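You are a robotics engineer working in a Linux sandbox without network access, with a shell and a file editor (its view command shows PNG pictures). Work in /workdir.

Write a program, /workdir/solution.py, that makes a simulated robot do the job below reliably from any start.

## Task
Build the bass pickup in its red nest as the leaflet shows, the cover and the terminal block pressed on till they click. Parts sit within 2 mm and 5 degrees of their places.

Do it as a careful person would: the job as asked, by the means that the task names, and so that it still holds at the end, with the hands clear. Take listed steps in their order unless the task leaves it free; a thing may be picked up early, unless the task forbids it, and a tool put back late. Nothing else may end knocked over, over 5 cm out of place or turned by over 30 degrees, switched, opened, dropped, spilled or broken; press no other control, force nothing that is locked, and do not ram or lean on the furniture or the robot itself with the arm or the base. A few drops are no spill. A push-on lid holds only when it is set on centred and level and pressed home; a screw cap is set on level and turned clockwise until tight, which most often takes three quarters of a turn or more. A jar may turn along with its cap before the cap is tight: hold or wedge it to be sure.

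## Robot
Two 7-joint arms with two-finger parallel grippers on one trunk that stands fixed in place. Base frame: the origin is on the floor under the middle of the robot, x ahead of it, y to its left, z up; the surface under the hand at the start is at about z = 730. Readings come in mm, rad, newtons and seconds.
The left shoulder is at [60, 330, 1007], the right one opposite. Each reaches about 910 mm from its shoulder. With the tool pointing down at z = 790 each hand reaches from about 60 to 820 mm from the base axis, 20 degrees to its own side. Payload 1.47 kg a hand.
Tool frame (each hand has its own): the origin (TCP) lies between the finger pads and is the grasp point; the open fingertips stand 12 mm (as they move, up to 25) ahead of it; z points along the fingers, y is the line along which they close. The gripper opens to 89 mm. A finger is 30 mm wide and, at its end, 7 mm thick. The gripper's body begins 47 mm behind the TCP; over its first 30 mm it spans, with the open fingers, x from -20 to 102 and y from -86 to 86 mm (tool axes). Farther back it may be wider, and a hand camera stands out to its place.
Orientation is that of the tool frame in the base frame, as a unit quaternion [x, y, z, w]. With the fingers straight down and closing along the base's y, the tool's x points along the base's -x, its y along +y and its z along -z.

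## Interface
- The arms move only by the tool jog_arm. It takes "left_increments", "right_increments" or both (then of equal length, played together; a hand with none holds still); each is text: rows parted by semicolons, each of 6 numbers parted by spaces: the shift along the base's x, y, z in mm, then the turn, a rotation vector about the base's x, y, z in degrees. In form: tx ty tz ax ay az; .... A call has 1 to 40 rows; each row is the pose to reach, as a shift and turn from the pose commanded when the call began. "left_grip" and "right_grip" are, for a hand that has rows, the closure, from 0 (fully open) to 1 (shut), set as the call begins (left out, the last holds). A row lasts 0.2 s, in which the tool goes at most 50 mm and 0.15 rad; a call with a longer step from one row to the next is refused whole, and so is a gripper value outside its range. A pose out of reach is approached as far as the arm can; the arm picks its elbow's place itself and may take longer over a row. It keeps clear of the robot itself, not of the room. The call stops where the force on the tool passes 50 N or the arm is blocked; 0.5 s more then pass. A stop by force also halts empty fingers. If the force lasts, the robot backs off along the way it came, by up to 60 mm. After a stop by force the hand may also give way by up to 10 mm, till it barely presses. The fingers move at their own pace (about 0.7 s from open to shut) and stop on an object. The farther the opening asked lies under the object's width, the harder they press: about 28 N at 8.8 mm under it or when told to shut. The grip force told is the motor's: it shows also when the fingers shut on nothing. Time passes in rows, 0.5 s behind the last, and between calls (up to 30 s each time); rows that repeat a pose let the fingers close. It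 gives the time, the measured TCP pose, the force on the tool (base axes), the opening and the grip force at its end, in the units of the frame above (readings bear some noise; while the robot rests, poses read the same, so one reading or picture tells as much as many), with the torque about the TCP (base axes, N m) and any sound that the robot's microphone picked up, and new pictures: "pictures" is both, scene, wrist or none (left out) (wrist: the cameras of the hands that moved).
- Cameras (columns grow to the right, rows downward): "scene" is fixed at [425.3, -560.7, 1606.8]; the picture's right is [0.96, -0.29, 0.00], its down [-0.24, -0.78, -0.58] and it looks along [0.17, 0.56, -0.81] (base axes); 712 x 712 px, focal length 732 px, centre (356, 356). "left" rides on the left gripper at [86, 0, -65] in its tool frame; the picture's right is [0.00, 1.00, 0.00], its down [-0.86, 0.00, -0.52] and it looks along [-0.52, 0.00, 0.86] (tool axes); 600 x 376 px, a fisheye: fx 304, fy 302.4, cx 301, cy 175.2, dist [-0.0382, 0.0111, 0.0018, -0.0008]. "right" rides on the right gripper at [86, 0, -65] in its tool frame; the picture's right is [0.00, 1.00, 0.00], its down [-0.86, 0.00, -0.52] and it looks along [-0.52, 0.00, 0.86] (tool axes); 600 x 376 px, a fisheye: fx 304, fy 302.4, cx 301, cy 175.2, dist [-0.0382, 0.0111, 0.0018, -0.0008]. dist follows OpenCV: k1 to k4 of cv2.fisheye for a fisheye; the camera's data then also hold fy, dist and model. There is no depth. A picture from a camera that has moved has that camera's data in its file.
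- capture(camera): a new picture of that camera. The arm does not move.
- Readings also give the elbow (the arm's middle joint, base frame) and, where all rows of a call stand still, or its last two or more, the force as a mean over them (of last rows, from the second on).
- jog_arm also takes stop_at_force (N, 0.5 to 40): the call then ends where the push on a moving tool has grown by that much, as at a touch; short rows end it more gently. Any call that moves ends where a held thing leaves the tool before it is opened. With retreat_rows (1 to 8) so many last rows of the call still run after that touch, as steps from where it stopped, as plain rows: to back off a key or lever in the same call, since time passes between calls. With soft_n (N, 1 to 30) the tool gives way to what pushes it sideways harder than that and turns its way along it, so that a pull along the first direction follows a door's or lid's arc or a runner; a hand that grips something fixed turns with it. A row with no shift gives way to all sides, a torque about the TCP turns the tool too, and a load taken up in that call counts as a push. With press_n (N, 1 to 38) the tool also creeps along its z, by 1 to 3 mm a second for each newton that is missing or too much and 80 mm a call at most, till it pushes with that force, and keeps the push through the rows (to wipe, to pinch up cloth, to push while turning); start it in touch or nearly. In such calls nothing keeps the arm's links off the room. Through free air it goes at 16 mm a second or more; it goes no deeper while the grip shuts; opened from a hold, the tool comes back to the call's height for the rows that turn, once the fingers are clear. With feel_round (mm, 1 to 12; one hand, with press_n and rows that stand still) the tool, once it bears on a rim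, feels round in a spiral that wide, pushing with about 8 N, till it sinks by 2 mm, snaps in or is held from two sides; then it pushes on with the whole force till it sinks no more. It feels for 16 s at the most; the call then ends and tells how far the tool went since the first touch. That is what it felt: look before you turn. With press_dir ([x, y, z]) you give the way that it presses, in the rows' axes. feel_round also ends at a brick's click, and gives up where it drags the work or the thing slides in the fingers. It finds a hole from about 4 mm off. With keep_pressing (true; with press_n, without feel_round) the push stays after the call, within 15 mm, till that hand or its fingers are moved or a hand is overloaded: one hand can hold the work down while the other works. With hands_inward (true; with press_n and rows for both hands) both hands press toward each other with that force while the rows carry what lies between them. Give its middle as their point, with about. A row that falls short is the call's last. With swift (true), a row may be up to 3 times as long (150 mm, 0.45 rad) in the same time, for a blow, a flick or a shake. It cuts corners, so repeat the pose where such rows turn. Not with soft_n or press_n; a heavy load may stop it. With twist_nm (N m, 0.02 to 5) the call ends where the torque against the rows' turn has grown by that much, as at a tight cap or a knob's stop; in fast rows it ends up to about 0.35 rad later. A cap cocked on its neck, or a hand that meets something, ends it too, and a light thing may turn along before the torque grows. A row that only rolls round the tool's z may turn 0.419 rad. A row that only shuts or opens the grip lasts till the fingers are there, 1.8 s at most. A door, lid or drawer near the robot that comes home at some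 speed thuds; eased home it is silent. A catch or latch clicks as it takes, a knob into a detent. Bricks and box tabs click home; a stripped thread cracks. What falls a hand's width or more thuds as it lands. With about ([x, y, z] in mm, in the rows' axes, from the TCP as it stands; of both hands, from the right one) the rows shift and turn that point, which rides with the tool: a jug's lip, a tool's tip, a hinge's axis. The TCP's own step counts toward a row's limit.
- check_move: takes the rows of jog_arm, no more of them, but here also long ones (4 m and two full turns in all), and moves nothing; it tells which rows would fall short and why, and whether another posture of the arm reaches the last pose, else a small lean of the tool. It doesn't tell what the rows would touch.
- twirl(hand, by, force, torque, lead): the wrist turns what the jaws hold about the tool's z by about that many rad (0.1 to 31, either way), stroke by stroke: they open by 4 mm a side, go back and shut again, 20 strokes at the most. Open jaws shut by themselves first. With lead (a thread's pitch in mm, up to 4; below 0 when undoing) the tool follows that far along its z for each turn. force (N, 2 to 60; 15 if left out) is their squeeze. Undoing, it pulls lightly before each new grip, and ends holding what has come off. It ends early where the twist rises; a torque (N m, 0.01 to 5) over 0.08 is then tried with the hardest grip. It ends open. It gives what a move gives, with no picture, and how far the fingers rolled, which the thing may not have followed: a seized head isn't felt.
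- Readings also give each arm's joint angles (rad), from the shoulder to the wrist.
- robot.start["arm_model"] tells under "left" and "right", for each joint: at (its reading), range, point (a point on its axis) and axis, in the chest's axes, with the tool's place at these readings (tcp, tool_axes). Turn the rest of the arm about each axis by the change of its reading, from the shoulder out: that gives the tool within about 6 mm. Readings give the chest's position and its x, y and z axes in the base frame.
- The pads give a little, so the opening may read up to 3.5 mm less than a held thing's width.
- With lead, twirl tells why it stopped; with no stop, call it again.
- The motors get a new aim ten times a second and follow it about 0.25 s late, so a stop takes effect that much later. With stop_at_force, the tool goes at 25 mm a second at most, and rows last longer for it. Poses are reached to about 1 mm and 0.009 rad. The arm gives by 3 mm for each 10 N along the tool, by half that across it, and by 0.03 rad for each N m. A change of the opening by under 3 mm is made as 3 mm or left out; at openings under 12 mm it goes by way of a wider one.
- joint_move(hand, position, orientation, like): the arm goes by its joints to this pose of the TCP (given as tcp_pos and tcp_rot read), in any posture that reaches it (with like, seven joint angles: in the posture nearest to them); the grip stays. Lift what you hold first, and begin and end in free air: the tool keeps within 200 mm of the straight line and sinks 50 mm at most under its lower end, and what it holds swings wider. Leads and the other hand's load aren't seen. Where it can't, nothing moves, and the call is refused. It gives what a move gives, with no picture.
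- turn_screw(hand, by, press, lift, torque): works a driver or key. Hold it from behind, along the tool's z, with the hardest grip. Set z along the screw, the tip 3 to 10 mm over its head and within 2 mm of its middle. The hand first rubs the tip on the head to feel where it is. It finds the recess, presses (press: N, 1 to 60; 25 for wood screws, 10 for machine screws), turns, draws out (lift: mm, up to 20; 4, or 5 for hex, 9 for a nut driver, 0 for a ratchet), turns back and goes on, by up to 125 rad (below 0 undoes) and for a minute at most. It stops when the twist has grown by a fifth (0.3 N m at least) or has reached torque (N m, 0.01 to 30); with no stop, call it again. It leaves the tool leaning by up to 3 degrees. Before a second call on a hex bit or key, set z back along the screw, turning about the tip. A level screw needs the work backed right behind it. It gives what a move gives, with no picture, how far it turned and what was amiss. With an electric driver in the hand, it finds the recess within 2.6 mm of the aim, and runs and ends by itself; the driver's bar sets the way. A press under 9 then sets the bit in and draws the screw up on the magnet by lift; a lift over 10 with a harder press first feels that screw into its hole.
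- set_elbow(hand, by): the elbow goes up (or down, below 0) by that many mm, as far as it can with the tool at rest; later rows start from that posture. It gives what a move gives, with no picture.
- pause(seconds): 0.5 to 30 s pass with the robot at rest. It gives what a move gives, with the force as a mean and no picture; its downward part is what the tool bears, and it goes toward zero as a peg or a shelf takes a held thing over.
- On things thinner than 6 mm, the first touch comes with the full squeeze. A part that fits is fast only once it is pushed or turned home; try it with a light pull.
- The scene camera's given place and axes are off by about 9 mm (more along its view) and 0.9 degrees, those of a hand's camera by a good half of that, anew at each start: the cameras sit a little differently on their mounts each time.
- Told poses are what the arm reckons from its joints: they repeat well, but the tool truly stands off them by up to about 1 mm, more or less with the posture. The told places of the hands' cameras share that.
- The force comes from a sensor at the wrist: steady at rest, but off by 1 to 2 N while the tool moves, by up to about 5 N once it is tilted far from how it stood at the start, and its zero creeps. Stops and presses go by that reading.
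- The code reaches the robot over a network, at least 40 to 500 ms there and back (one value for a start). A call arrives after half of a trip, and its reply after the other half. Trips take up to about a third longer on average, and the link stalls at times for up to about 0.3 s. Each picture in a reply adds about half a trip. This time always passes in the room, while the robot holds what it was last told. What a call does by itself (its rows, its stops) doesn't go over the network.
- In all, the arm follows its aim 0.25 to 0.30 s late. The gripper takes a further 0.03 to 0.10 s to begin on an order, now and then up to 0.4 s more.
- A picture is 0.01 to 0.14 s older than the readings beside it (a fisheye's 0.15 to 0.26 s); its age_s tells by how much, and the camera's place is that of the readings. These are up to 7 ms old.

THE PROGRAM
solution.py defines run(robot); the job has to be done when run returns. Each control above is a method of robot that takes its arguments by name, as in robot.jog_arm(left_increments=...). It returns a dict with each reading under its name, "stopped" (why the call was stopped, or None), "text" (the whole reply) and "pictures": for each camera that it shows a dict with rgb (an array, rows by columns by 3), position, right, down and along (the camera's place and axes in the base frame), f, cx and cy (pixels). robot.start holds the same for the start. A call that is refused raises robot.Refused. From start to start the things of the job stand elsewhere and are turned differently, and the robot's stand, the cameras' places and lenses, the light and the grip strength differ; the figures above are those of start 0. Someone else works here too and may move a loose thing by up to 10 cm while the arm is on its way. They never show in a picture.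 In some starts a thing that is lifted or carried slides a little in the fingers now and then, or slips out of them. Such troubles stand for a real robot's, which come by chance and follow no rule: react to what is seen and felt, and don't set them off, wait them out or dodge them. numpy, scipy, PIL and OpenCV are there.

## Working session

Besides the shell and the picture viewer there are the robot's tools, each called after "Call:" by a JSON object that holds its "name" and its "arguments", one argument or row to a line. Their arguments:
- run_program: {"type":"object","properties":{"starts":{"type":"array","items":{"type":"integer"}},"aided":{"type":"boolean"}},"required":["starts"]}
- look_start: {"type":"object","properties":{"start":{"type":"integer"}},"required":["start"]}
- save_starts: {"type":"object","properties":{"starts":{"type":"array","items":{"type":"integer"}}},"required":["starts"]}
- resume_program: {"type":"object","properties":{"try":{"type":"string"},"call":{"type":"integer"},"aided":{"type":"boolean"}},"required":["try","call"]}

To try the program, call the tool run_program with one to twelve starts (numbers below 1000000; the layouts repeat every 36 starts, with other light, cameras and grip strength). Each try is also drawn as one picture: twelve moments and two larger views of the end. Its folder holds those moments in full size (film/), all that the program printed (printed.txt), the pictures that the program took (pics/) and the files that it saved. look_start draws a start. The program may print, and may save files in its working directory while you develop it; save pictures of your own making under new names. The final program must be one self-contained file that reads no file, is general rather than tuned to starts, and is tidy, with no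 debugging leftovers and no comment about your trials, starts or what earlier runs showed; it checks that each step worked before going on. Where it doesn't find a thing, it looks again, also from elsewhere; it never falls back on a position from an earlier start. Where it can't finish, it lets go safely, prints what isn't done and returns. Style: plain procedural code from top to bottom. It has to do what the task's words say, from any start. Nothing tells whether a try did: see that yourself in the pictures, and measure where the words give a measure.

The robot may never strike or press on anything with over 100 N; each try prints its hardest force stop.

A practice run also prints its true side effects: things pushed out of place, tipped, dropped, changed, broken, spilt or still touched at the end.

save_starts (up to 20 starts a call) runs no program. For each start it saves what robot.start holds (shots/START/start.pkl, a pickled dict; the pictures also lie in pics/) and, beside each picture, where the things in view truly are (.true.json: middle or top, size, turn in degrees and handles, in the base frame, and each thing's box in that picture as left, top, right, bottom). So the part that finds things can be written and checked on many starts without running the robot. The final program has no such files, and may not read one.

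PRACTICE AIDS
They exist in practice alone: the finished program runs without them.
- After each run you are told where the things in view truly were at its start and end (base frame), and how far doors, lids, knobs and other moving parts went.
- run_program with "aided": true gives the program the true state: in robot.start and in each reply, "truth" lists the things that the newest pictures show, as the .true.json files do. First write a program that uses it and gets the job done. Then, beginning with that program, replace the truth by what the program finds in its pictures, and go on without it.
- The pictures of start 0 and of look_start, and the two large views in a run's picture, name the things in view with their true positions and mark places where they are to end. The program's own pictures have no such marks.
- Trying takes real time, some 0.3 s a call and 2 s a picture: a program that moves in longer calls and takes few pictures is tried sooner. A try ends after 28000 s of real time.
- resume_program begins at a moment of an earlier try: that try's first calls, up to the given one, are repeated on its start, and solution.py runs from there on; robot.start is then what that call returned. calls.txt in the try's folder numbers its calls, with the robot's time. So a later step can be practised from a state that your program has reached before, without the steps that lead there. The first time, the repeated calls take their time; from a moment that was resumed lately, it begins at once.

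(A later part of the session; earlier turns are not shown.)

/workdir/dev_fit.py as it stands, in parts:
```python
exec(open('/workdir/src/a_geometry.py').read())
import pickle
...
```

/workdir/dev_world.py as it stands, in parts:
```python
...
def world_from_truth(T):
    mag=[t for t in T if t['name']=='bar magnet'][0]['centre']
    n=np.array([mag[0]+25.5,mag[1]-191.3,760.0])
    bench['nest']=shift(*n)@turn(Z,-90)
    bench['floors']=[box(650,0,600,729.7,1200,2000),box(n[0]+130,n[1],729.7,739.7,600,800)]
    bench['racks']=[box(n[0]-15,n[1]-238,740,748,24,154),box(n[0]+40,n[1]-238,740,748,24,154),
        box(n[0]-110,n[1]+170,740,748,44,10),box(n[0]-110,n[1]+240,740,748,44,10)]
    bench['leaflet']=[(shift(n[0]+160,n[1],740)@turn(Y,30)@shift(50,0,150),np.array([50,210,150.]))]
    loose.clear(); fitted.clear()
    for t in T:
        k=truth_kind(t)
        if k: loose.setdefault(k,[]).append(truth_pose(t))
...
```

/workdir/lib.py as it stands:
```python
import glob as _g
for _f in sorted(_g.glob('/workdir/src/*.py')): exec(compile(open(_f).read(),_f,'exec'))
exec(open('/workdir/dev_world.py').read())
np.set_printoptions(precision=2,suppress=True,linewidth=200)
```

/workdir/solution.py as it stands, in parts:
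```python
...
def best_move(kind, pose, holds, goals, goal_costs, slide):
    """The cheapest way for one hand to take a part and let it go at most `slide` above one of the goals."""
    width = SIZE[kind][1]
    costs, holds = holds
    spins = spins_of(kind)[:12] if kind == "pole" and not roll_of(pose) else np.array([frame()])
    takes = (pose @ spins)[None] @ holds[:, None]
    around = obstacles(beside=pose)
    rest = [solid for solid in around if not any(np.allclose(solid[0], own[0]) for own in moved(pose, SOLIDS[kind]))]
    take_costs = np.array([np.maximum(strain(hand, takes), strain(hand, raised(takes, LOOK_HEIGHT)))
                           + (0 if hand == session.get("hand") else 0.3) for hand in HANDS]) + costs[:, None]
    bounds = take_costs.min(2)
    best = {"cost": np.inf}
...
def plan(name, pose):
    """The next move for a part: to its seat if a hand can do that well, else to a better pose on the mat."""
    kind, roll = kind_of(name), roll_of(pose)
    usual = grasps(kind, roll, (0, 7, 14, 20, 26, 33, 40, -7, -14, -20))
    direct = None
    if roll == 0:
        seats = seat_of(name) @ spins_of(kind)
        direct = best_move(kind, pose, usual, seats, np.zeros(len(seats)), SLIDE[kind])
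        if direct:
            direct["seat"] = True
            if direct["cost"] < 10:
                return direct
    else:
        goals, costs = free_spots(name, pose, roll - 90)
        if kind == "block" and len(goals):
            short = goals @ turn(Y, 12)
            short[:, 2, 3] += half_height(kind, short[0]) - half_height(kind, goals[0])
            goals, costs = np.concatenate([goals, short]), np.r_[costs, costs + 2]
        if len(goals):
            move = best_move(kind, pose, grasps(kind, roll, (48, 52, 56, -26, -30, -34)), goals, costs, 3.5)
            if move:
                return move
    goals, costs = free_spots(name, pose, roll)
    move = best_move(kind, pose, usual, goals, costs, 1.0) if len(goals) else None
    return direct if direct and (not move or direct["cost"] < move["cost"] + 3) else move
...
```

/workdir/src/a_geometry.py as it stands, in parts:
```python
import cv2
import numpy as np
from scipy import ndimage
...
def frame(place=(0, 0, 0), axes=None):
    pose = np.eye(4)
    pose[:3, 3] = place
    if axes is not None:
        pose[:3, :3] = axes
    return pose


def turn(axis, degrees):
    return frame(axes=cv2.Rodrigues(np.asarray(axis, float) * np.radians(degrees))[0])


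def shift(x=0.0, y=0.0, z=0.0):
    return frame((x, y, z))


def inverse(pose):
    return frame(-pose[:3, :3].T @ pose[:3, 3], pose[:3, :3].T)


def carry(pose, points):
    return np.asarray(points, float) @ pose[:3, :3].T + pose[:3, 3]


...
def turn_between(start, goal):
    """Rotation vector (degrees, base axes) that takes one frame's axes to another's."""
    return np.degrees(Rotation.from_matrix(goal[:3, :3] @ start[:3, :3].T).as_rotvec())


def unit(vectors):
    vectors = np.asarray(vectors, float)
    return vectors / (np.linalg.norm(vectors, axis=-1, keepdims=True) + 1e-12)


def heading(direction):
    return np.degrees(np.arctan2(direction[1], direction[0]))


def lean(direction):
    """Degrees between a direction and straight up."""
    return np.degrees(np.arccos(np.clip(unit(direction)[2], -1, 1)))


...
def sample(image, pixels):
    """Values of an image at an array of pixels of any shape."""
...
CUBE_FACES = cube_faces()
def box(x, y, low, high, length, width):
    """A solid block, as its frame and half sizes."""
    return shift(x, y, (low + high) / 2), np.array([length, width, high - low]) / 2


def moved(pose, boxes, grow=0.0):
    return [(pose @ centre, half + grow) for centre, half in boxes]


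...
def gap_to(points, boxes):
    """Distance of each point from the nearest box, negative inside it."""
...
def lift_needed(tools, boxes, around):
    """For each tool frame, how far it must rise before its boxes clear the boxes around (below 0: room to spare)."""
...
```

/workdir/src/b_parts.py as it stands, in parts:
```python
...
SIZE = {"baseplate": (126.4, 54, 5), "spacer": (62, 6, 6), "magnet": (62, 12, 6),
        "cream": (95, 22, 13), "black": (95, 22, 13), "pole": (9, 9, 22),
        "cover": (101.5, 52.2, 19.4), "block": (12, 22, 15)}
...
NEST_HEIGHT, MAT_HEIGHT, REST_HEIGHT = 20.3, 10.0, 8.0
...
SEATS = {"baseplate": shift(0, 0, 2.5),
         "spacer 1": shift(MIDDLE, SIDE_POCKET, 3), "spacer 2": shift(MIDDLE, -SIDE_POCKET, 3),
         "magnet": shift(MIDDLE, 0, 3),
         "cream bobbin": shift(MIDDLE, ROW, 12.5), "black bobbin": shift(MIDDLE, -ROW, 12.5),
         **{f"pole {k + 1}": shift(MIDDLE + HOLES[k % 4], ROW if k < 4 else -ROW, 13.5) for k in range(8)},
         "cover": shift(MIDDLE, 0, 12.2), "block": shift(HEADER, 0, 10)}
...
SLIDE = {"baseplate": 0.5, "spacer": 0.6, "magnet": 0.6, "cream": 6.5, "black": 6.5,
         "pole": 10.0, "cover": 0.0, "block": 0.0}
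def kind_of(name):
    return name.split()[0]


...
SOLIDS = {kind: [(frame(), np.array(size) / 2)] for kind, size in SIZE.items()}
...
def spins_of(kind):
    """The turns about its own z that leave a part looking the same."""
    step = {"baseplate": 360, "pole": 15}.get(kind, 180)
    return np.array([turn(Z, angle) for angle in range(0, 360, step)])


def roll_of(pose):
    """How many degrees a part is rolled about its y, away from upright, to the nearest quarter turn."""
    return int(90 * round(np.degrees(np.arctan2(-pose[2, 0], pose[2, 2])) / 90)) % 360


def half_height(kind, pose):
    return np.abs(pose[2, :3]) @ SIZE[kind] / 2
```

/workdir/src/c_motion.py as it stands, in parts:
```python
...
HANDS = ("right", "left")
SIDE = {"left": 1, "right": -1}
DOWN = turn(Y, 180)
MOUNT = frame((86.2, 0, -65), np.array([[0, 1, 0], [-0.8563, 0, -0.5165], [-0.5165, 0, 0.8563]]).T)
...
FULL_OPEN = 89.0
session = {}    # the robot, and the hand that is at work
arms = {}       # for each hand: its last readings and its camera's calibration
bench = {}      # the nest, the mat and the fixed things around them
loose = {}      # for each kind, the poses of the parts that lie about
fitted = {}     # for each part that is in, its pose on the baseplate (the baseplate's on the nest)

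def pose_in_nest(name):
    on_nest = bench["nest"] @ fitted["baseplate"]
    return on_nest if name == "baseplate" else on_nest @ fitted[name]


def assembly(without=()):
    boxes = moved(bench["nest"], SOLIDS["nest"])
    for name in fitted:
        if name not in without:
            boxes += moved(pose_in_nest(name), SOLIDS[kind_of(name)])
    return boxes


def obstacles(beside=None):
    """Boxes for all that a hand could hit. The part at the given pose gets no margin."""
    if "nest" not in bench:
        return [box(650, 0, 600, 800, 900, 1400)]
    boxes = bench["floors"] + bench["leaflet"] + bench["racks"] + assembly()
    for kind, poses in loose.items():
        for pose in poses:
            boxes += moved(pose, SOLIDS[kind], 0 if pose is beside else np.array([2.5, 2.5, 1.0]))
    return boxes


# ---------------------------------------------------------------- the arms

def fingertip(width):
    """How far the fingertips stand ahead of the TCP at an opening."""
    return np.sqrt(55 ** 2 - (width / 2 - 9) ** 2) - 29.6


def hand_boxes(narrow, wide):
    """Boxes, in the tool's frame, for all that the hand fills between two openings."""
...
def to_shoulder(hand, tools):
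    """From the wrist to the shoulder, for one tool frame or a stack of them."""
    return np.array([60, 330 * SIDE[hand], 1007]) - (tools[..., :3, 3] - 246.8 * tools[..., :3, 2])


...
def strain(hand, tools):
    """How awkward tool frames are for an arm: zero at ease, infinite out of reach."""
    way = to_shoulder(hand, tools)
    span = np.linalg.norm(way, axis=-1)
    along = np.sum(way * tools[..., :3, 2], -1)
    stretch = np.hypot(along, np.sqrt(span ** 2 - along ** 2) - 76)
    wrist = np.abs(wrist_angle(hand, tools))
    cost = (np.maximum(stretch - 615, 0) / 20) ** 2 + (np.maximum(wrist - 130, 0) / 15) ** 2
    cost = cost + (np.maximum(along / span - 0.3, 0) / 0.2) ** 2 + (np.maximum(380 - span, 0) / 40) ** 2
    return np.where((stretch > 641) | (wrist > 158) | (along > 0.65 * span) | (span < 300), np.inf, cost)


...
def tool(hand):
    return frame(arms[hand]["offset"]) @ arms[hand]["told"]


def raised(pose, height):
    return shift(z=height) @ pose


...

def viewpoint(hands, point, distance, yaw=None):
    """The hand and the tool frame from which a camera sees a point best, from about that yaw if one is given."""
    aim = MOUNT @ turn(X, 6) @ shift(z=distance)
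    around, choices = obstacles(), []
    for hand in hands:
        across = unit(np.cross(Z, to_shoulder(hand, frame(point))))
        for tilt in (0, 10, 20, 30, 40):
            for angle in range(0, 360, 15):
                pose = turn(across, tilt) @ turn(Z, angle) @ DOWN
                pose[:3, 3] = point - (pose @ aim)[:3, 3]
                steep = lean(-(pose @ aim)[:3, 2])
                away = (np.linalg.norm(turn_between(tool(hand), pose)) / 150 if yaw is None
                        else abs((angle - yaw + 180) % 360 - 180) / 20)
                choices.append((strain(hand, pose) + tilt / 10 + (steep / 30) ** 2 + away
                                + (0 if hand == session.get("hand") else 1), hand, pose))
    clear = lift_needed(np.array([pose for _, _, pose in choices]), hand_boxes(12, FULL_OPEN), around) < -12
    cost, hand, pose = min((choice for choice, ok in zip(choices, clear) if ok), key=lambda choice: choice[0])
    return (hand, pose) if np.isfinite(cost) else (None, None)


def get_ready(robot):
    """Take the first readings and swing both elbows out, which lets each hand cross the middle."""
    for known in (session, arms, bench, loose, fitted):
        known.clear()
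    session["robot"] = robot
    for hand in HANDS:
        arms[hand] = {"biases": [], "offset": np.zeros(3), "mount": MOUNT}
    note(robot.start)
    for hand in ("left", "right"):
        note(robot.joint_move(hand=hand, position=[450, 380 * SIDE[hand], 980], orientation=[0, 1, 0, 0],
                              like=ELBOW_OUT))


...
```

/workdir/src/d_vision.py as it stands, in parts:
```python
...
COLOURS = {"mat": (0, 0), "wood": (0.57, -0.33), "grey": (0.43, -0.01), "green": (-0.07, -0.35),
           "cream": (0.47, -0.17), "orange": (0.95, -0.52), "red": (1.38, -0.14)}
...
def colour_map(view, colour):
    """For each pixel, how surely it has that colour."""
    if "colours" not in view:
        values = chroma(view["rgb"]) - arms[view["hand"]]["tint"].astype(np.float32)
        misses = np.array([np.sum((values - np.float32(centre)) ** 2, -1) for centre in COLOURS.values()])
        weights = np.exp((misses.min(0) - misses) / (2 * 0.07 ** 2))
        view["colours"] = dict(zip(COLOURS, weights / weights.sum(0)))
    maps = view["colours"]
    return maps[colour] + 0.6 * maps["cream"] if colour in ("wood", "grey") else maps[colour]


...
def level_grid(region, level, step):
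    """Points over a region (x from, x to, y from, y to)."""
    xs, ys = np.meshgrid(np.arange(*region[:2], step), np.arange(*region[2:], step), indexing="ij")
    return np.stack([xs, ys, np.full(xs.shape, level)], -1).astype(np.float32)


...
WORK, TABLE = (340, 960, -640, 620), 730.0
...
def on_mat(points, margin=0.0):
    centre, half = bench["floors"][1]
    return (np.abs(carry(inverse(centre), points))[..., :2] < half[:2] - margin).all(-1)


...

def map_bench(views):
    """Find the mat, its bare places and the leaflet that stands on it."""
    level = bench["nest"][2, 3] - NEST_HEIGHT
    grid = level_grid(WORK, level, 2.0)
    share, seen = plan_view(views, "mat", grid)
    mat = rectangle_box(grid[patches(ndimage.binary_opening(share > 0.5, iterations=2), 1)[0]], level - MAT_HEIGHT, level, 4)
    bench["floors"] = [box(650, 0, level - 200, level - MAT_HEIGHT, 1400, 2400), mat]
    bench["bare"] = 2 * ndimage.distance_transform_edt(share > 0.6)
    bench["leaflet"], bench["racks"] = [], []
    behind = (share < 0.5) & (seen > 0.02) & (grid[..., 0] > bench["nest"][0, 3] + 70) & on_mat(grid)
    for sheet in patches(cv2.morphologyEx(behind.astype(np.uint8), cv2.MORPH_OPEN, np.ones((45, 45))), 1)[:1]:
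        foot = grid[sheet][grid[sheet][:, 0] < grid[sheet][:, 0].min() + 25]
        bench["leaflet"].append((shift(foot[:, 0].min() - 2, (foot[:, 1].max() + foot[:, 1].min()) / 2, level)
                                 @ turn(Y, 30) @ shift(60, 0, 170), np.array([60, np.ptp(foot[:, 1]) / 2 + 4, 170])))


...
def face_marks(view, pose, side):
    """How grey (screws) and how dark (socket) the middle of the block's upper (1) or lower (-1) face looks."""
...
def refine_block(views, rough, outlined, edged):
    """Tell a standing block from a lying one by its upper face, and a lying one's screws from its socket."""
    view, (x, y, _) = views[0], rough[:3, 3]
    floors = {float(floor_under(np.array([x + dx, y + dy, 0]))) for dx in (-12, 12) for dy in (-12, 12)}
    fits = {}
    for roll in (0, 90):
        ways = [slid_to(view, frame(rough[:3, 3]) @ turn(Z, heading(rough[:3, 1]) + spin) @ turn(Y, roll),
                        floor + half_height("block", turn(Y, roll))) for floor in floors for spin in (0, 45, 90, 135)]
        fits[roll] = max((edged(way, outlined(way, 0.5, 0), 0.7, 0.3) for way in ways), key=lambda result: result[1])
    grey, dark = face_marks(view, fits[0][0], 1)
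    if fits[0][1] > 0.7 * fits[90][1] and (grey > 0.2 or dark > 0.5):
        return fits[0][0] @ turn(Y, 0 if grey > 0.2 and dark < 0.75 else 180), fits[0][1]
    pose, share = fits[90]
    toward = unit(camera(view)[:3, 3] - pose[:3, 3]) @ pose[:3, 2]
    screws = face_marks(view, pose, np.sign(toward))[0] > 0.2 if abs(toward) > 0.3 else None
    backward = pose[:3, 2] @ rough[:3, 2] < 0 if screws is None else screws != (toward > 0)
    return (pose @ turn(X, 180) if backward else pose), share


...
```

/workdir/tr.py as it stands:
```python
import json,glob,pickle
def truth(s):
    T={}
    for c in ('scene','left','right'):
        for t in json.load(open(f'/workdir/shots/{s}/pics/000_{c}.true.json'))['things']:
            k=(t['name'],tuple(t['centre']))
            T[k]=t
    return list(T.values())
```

```bash
cd /workdir && df -h . | tail -1 && ls runs/009_start39/pics | head -8 && cat > src/e_planning.py <<'E'


# ---------------------------------------------------------------- planning a move

# How far the fingertips may reach down a part's side, the deepest first.
DEPTHS = {"baseplate": (4.0, 3.2, 2.5), "spacer": (2.8, 4.5), "magnet": (2.8, 4.5), "cream": (10, 7, 4.5),
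          "black": (10, 7, 4.5), "pole": (8.2, 12, 16), "cover": (14, 9), "block": (10.5, 8.5, 6.5)}
TILTS = (0, 7, 14, 20, 26, 33, 40, 46, -7, -14, -20, -27)
FLIP_TILTS = (48, 52, 56, -22, -26, -30, -34)


def snug_opening(width):
    return max(width + 4.5, 12.5)


def grasps(kind, roll, tilts, crosswise=False):
    """The ways to hold a part that lies with this roll: costs, tool frames in the part's frame, and its width.

    A positive tilt leans the hand so that its camera rises."""
    rest = turn(Y, -roll) @ turn(Z, 90 * crosswise)
    length, width, height = np.abs(rest[:3, :3].T) @ SIZE[kind]
    face = np.stack(np.meshgrid(np.arange(0.5 - length / 2, length / 2), [0],
                                np.arange(0.25 - height / 2, height / 2, 0.5)), -1).reshape(-1, 3)
    if kind == "pole":
        face = face[np.abs(face[:, 2 if roll else 0]) < 1.3]
    offsets = (0, -8, 8, -16, 16) if length > 30 else np.arange(-8, 8.1, 2 if roll else 4)
    found = []
    for tilt in tilts:
        slope = abs(np.sin(np.radians(tilt)))
        for depth in (d for d in DEPTHS[kind] if d < height):
            anchor = min(15, 0.4 * depth / max(slope, 1e-3))
            for offset in offsets:
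                hold = (shift(offset, 0, height / 2 - depth + anchor * slope) @ turn(Y, tilt) @ DOWN
                        @ shift(np.sign(tilt) * (15 - anchor), 0, -fingertip(width)))
                on_pad = carry(inverse(hold), face)
                on_pad = (np.abs(on_pad[:, 0]) < 15) & (on_pad[:, 2] < fingertip(width))
                if on_pad.sum() >= 16:
                    cost = (60 / on_pad.sum() + abs(face[on_pad, 0].mean()) / 6 + abs(offset) / 20
                            + (tilt / 12) ** 2 * (1 if tilt > 0 else 2))
                    found += [(cost, rest @ hold), (cost, rest @ turn(Z, 180) @ hold)]
    return np.array([cost for cost, _ in found]), np.array([hold for _, hold in found]), width


def take_cost(hand, takes):
    """Strain, turning from where the hand is, and a penalty near grasps that have failed."""
    def angle_from(other):
        return np.degrees(np.arccos(np.clip((np.sum(takes[..., :3, :3] * other[:3, :3], (-1, -2)) - 1) / 2, -1, 1)))

    cost = np.maximum(strain(hand, takes), strain(hand, raised(takes, 40)))
    cost = cost + angle_from(tool(hand)) / 200 + (0 if hand == session.get("hand") else 0.6)
    for failed in session["failed"]:
        near = np.linalg.norm(takes[..., :3, 3] - failed[:3, 3], axis=-1) + angle_from(failed)
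        cost = cost + 6 * np.exp(-near / 8)
    return cost


def best_move(kind, pose, ways, goals, goal_costs, slide, skew=0):
    """The cheapest way for one hand to take a part and let it go at most `slide` above one of the goals.

    With a skew, the jaws come down at that angle to the part and turn it as they shut."""
    costs, holds, width = ways
    rest, squared = obstacles(but=pose), pose @ turn(Z, skew)
    best = {"cost": np.inf}
    if not len(goals) or (skew and lift_needed(raised(squared, 2)[None], SOLIDS[kind], rest)[0] > 0):
        return best
    near = rest + moved(squared, SOLIDS[kind])
    wide = width / np.cos(np.radians(skew)) + 36 * abs(np.tan(np.radians(skew))) + 10
    openings = (min(wide, FULL_OPEN),) * 2 if skew else (wide, snug_opening(width))
    spins = spins_of(kind)[:12] if kind == "pole" and not roll_of(pose) else np.array([frame()])
    takes = (squared @ spins)[None] @ holds[:, None]
    take_costs = np.array([take_cost(hand, takes) for hand in HANDS]) + costs[:, None] + abs(skew) / 5
    bounds = take_costs.min(2)
    for h, g in zip(*np.unravel_index(np.argsort(bounds, axis=None), bounds.shape)):
        if bounds[h, g] + goal_costs.min() >= best["cost"]:
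            break
        puts = goals @ holds[g]
        put_costs = goal_costs + np.maximum(strain(HANDS[h], puts), strain(HANDS[h], raised(puts, 25)))
        if bounds[h, g] + put_costs.min() >= best["cost"]:
            continue
        lifts = np.array([lift_needed(takes[g], hand_boxes(width, opening), near) for opening in openings])
        options = np.where(lifts < -0.4, take_costs[h, g] + [[0], [2]], np.inf)
        o, s = np.unravel_index(options.argmin(), options.shape)
        keep = np.flatnonzero(options[o, s] + put_costs < best["cost"])
        if not len(keep):
            continue
        drops = np.maximum(lift_needed(puts[keep], hand_boxes(width, snug_opening(width)), rest) + 0.4, 0)
        totals = np.where(drops <= slide, options[o, s] + put_costs[keep] + drops * 2 / (slide + 1), np.inf)
        k = totals.argmin()
        if totals[k] < best["cost"]:
            best = {"cost": totals[k], "hand": HANDS[h], "take": takes[g, s], "grasp": holds[g], "width": width,
                    "opening": openings[o], "goal": goals[keep[k]], "drop": drops[k], "seat": False}
    return best


def seat_of(name):
    return (bench["nest"] if name == "baseplate" else pose_in_nest("baseplate")) @ SEATS[name]


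def free_spots(name, pose, roll):
    """Poses on the bare mat, with their costs, from which the next move of a part with this roll is easy."""
    kind = kind_of(name)
    level = bench["nest"][2, 3] - NEST_HEIGHT
    rest = obstacles(but=pose)
    points = level_grid((420, 720, -320, 321), level + 4, 10.0).reshape(-1, 3)
    room = np.minimum(gap_to(points, rest[2:]), bare_around(points))
    awkward = np.maximum(45 - room, 0) / 10 + np.hypot(points[:, 0] - 520, points[:, 1] / 2) / 80
    chosen = []
    for k in np.argsort(np.where(room > 20, awkward, np.inf))[:np.sum(room > 20)]:
        if len(chosen) < 40 and all(np.linalg.norm(points[k] - points[j]) > 28 for j in chosen):
            chosen.append(k)
    rolled = turn(Y, roll)
    goals = np.array([shift(*points[k, :2], level + half_height(kind, rolled)) @ turn(Z, yaw) @ rolled
                      for k in chosen for yaw in range(0, 360, 30)]).reshape(-1, 4, 4)
    seat = seat_of(name)
    hands = HANDS if roll else [min(HANDS, key=lambda hand: np.linalg.norm(to_shoulder(hand, seat @ DOWN)))]
    hold_costs, holds, width = grasps(kind, roll, (52,) if roll else (0,))
    onward = np.full(len(goals), np.inf)
    for hold in [hold for hold in holds[np.argsort(hold_costs)] if (turn(Y, max(roll - 90, 0)) @ hold)[2, 2] < 0][:2]:
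        clear = lift_needed(goals @ hold, hand_boxes(width, width + 14), rest) < 0
        onward = np.minimum(onward, np.where(clear, np.min([strain(hand, goals @ hold) for hand in hands], 0), np.inf))
    corners = goals[:, None] @ (CUBE_FACES[2, ::4] * SIZE[kind] / 2 @ np.eye(3, 4) + (0, 0, 0, 1))[..., None]
    free = (bare_around(corners[..., :3, 0]).min(1) > 2) & (lift_needed(goals, moved(frame(), SOLIDS[kind][:1], 5), rest[2:]) < 0)
    costs = np.repeat(awkward[chosen], 12) + onward + np.where(free, 0, np.inf)
    return goals[np.isfinite(costs)], costs[np.isfinite(costs)]


def plan(name, pose):
    """The next move for a part: to its seat if a hand can do that well, else to a better pose on the mat."""
    kind, roll = kind_of(name), roll_of(pose)
    usual = grasps(kind, roll, TILTS)
    if roll:
        goals, costs = free_spots(name, pose, roll - 90)
        short = goals @ turn(Y, 12 if kind == "block" else 7)
        short[:, 2, 3] += 1.0
        onward = best_move(kind, pose, grasps(kind, roll, FLIP_TILTS), np.concatenate([goals, short]),
                           np.r_[costs, costs + 2], 3.0 if kind == "block" else 1.5)
        if np.isfinite(onward["cost"]):
            return onward
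    else:
        seats = seat_of(name) @ spins_of(kind)
        onward = dict(best_move(kind, pose, usual, seats, np.zeros(len(seats)), SLIDE[kind]), seat=True)
        if onward["cost"] < 10:
            return onward
    goals, costs = free_spots(name, pose, roll)
    moves = [best_move(kind, pose, usual, goals, costs + 3, 1.0), onward]
    if min(move["cost"] for move in moves) > 15:
        if kind == "block":
            moves.append(best_move(kind, pose, grasps(kind, roll, TILTS, True), goals, costs + 3, 1.0))
        elif SIZE[kind][0] > 4 * SIZE[kind][1]:
            moves += [best_move(kind, pose, usual, goals, costs + 3, 1.0, skew) for skew in (-15, 15, -30, 30, -45, 45)]
    move = min(moves, key=lambda move: move["cost"])
    return move if np.isfinite(move["cost"]) else None
E
python3 - <<'E'
s=open('/workdir/src/c_motion.py').read()
a=s.index("def obstacles("); b=s.index("# ---------------------------------------------------------------- the arms")
s=s[:a]+'''def obstacles(but=None):
    """Boxes for all that a hand could hit, except the loose part at that pose."""
    if "racks" not in bench:
        return [box(650, 0, 600, 800, 900, 1400)]
    boxes = bench["floors"] + bench["leaflet"] + bench["racks"] + assembly()
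    for kind, poses in loose.items():
        boxes += [solid for pose in poses if pose is not but for solid in moved(pose, SOLIDS[kind], (2.5, 2.5, 1.0))]
    return boxes


'''+s[b:]
s=s.replace('''    return np.where((stretch > 641) | (wrist > 158) | (along > 0.65 * span) | (span < 300), np.inf, cost)''','''    beyond = (stretch > 641) | (wrist > 158) | (along > 0.65 * span) | (span < 300) | (tools[..., 2, 2] > -0.53)
    return np.where(beyond, np.inf, cost)''')
s=s.replace('''    session["robot"] = robot
''','''    session.update(robot=robot, failed=[])
''')
a=s.index("def viewpoint("); b=s.index("def get_ready")
s=s[:a]+'''def viewpoint(hands, point, distance, sights=(Z,), yaw=None):
    """The hand and the tool frame that best see a point from one of these directions, and from about that yaw."""
    choices = []
    for hand in hands:
        across = unit(np.cross(Z, to_shoulder(hand, frame(point))))
        for tilt, angle, aside in product((0, 10, 20, 30, 40), range(0, 360, 15), (0, -22, 22)):
            pose = turn(across, tilt) @ turn(Z, angle) @ DOWN
            aim = pose @ MOUNT @ turn(X, 4) @ turn(Y, aside) @ shift(z=distance)
            pose[:3, 3] = point - aim[:3, 3]
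            off = np.degrees(np.arccos(np.clip(np.max(unit(sights) @ -aim[:3, 2]), -1, 1)))
            away = (np.linalg.norm(turn_between(tool(hand), pose)) / 150 if yaw is None
                    else abs((angle - yaw + 180) % 360 - 180) / 20)
            choices.append((strain(hand, pose) + tilt / 10 + abs(aside) / 12 + (off / 22) ** 2 + away
                            + (0 if hand == session.get("hand") else 1), hand, pose))
    clear = lift_needed(np.array([pose for _, _, pose in choices]), hand_boxes(12, FULL_OPEN), obstacles()) < -12
    cost, hand, pose = min(((cost if ok else np.inf, hand, pose) for (cost, hand, pose), ok in zip(choices, clear)),
                           key=lambda choice: choice[0])
    return (hand, pose) if np.isfinite(cost) else (None, None)


'''+s[b:]
open('/workdir/src/c_motion.py','w').write(s)
s=open('/workdir/src/a_geometry.py').read()
s=s.replace("import cv2\n","from itertools import product\n\nimport cv2\n")
open('/workdir/src/a_geometry.py','w').write(s)
s=open('/workdir/src/d_vision.py').read()
s=s.replace('''def map_bench(views):''','''def bare_around(points):
    """How far (mm) the mat was seen to be bare around points."""
    return sample(bench["bare"], (points[..., 1::-1] - (WORK[2], WORK[0])) / 2)


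def map_bench(views):''')
s=s.replace('''bench["bare"] = 2 * ndimage.distance_transform_edt(share > 0.6)''','''bench["bare"] = np.float32(2 * ndimage.distance_transform_edt(share > 0.6))''')
s=s.replace("screws = face_marks(view, pose, np.sign(toward))[0] > 0.2 if","screws = face_marks(view, pose, np.sign(toward))[0] > 0.08 if")
s=s.replace('''        view["colours"] = dict(zip(COLOURS, weights / weights.sum(0)))
    maps = view["colours"]
    return maps[colour] + 0.6 * maps["cream"] if colour in ("wood", "grey") else maps[colour]''','''        view["colours"] = dict(zip(COLOURS, np.uint8(255 * weights / weights.sum(0))))
    maps = view["colours"]
    return (maps[colour] + np.float32(0.6 * (colour in ("wood", "grey"))) * maps["cream"]) / np.float32(255)''')
open('/workdir/src/d_vision.py','w').write(s)
s=open('/workdir/dev_world.py').read()
s=s.replace("    loose.clear(); fitted.clear()\n","""    loose.clear(); fitted.clear()
    g=level_grid(WORK,743,2.0); bench['bare']=np.float32(2*ndimage.distance_transform_edt(on_mat(g)))
""")
open('/workdir/dev_world.py','w').write(s)
E
cat > t_plan.py <<'E'
exec(open('lib.py').read())
from tr import truth
import sys,time
def dry(s):
    session.clear(); session['failed']=[]; out=[]; t0=time.process_time()
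    for h in HANDS: arms[h]=dict(arms.get(h,{'offset':np.zeros(3)}),told=shift(400,470*SIDE[h],950)@DOWN)
    for name in SEATS:
        k=kind_of(name); line=name[:3]; odd=False
        if not loose.get(k): out.append(name+' missing'); fitted[name]=SEATS[name]; continue
        pose=loose[k][0]
        for it in range(6):
            m=plan(name,pose)
            if not m: line+=' FAIL'; odd=True; loose[k].pop(0); fitted[name]=SEATS[name]; break
            session['hand']=m['hand']; put=m['goal']@m['grasp']; arms[m['hand']]['told']=put
            sk=heading((inverse(pose)@m['take']@inverse(m['grasp']))[:3,0]) if k!='pole' else 0
            line+=' %s%d/%d(%.0f,d%.0f%s%s)'%(m['hand'][0].upper(),lean(-m['take'][:3,2])*np.sign(m['take'][2,0]),lean(-put[:3,2])*np.sign(put[2,0]),m['cost'],m['drop'],',sk%d'%round(sk) if abs(sk)>1 else '',',x' if m['width']!=SIZE[k][1] else '')
            if m.get('seat'): loose[k].pop(0); fitted[name]=SEATS[name]; odd|=m['cost']>7; break
            odd=True; pose=m['goal']; r=roll_of(pose); pose=shift(*pose[:2,3],bench['nest'][2,3]-NEST_HEIGHT+half_height(k,turn(Y,r)))@turn(Z,heading(pose[:3,1])-90)@turn(Y,r); loose[k][0]=pose
        else: line+=' LOOP'; loose[k].pop(0); fitted[name]=SEATS[name]
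        if odd: out.append(line)
    print(s,bench['nest'][:2,3].round(),'%.0fs'%(time.process_time()-t0),' | '.join(out))
if __name__=='__main__':
  for s in map(int,sys.argv[1:]):
    world_from_truth(truth(s)); dry(s)
E
python3 t_plan.py $(seq 0 17) > v/p1.txt 2>&1 & python3 t_plan.py $(seq 18 35) > v/p2.txt 2>&1; wait; cat v/p1.txt v/p2.txt
```

```text
/dev/vda        252G  2.1G   80G   3% /
000_left.json
000_left.png
000_right.json
000_right.png
000_scene.json
000_scene.png
004_left.json
004_left.png
0 [702. -76.] 1s spa L0/0(5,d0) R0/0(3,d0) | mag L20/20(7,d0) | cre L26/26(8,d0) | blo R-22/56(11,d0) R0/0(1,d0)
1 [652.  74.] 2s blo R0/0(4,d0) R-22/56(10,d0) R0/0(1,d0)
2 [652.  24.] 2s pol R0/0(4,d0) L-26/57(17,d1) L0/0(2,d3) | blo L-22/56(12,d0) L0/0(1,d0)
3 [652. -26.] 2s blo R0/0(4,d0) R-22/56(11,d0) R0/0(1,d0)
4 [ 704. -126.] 2s spa L0/0(5,d0) R0/0(2,d0) | spa L26/26(10,d0) | cre L20/20(9,d0) R0/0(1,d0) | bla L0/0(5,d0) R0/0(2,d5) | blo R48/-30(22,d3) R0/0(1,d0)
5 [702.  24.] 1s cre L26/26(22,d0,sk-45) L7/7(2,d0) | blo R-22/56(14,d0) R7/7(1,d0)
6 [652. -26.] 2s cre R33/33(11,d0) | blo R48/-30(21,d0) R0/0(1,d0)
7 [654.  74.] 2s pol R48/-42(25,d1) L0/0(2,d3) | blo L-22/56(10,d0) L0/0(1,d0)
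8 [652.  74.] 1s pol R-26/57(17,d1) L0/0(2,d3) | blo R-22/56(11,d0) R0/0(1,d0)
9 [704. -76.] 1s spa L0/0(6,d0) R0/0(3,d0) | mag L26/26(8,d0) | cre L33/33(23,d0,sk-30) R7/7(2,d0) | blo R-22/56(11,d0) R0/0(1,d0)
10 [652. -26.] 2s bla L14/14(10,d0,sk15) L0/0(2,d5) | blo R7/7(4,d0) R-22/56(10,d0) R0/0(1,d0)
11 [652. -26.] 1s blo R-22/56(11,d0) R0/0(1,d0)
12 [652. -76.] 2s cre L20/20(14,d0,sk30) R0/0(1,d0) | blo R48/-30(20,d0) R0/0(1,d0)
13 [ 702. -126.] 2s spa L0/0(6,d0) R0/0(2,d0) | spa L26/26(10,d0) | cre L26/26(20,d0,sk30) R0/0(1,d0) | bla L14/14(8,d0) R0/0(2,d5) | blo R7/7(5,d0,x) L-22/56(12,d0) R0/0(1,d0)
14 [654.  74.] 1s blo R-22/56(11,d0) R0/0(1,d0)
15 [702.  74.] 1s blo L26/26(12,d0) L-22/56(11,d0) L7/7(2,d0)
16 [ 702. -126.] 2s spa L0/0(5,d0) R0/0(2,d0) | spa L26/26(10,d0) | cre L26/26(19,d0,sk30) R0/0(1,d0) | blo R48/-30(21,d0) R0/0(1,d0)
17 [702.  74.] 1s cre L33/33(23,d0,sk-30) L0/0(1,d0) | bla L20/20(12,d0,sk-15) L0/0(2,d5) | blo L20/20(8,d0,x) R-22/56(12,d0) L7/7(2,d0)
18 [702.  24.] 2s cre L26/26(14,d0,sk15) L7/7(2,d0) | bla L20/20(18,d0,sk45) L0/0(2,d5) | pol R0/0(4,d0) R-26/57(17,d1) R7/7(3,d3) | blo R48/-30(21,d0) R7/7(1,d0)
19 [652.  74.] 2s blo R-22/56(11,d0) R0/0(1,d0)
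20 [652. -26.] 2s blo R0/0(4,d0) R-22/56(11,d0) R0/0(1,d0)
21 [652. -26.] 2s blo R0/0(4,d0) R-22/56(11,d1) R-22/56(11,d0) R0/0(1,d0)
22 [654. -26.] 2s blo R0/0(4,d0) R-22/56(11,d0) R0/0(1,d0)
23 [652.  74.] 1s cre L7/7(9,d0,sk15) L0/0(0,d0) | blo R-22/56(12,d0) R0/0(1,d0)
24 [652. -26.] 1s blo R-22/56(11,d0) R0/0(1,d0)
25 [652. -26.] 2s blo R7/7(5,d0) R-22/56(10,d0) R0/0(1,d0)
26 [704.  74.] 1s cre L26/26(14,d0,sk-15) L0/0(1,d0) | cov R26/26(7,d0) | blo R-22/56(11,d0) L7/7(2,d0)
27 [652. -26.] 1s blo R-22/56(11,d0) R0/0(1,d0)
28 [652. -26.] 2s cre L26/26(16,d0,sk30) L0/0(0,d0) | pol R-26/57(17,d1) R0/0(2,d3) | blo R0/0(4,d0) R-22/56(11,d0) R0/0(1,d0)
29 [652. -26.] 1s blo R-22/56(11,d0) R0/0(1,d0)
30 [652.  74.] 2s blo R14/14(7,d0) R-22/56(10,d0) R0/0(1,d0)
31 [652. -76.] 2s cre L26/26(16,d0,sk-30) R0/0(1,d0) | blo R48/-30(20,d0) R0/0(1,d0)
32 [652.  74.] 2s cre L46/46(20,d0) | pol R-26/57(17,d1) L0/0(2,d3) | blo R-22/56(12,d0) R0/0(1,d0)
33 [652.  74.] 1s cre L26/26(11,d0) | blo R-26/52(18,d0) R0/0(1,d0)
34 [702.  24.] 1s cre L26/26(11,d0) | blo R-22/56(12,d0) R7/7(1,d0)
35 [ 652. -126.] 1s cre L46/46(22,d0) | blo R-22/56(10,d0) R0/0(1,d0)
```

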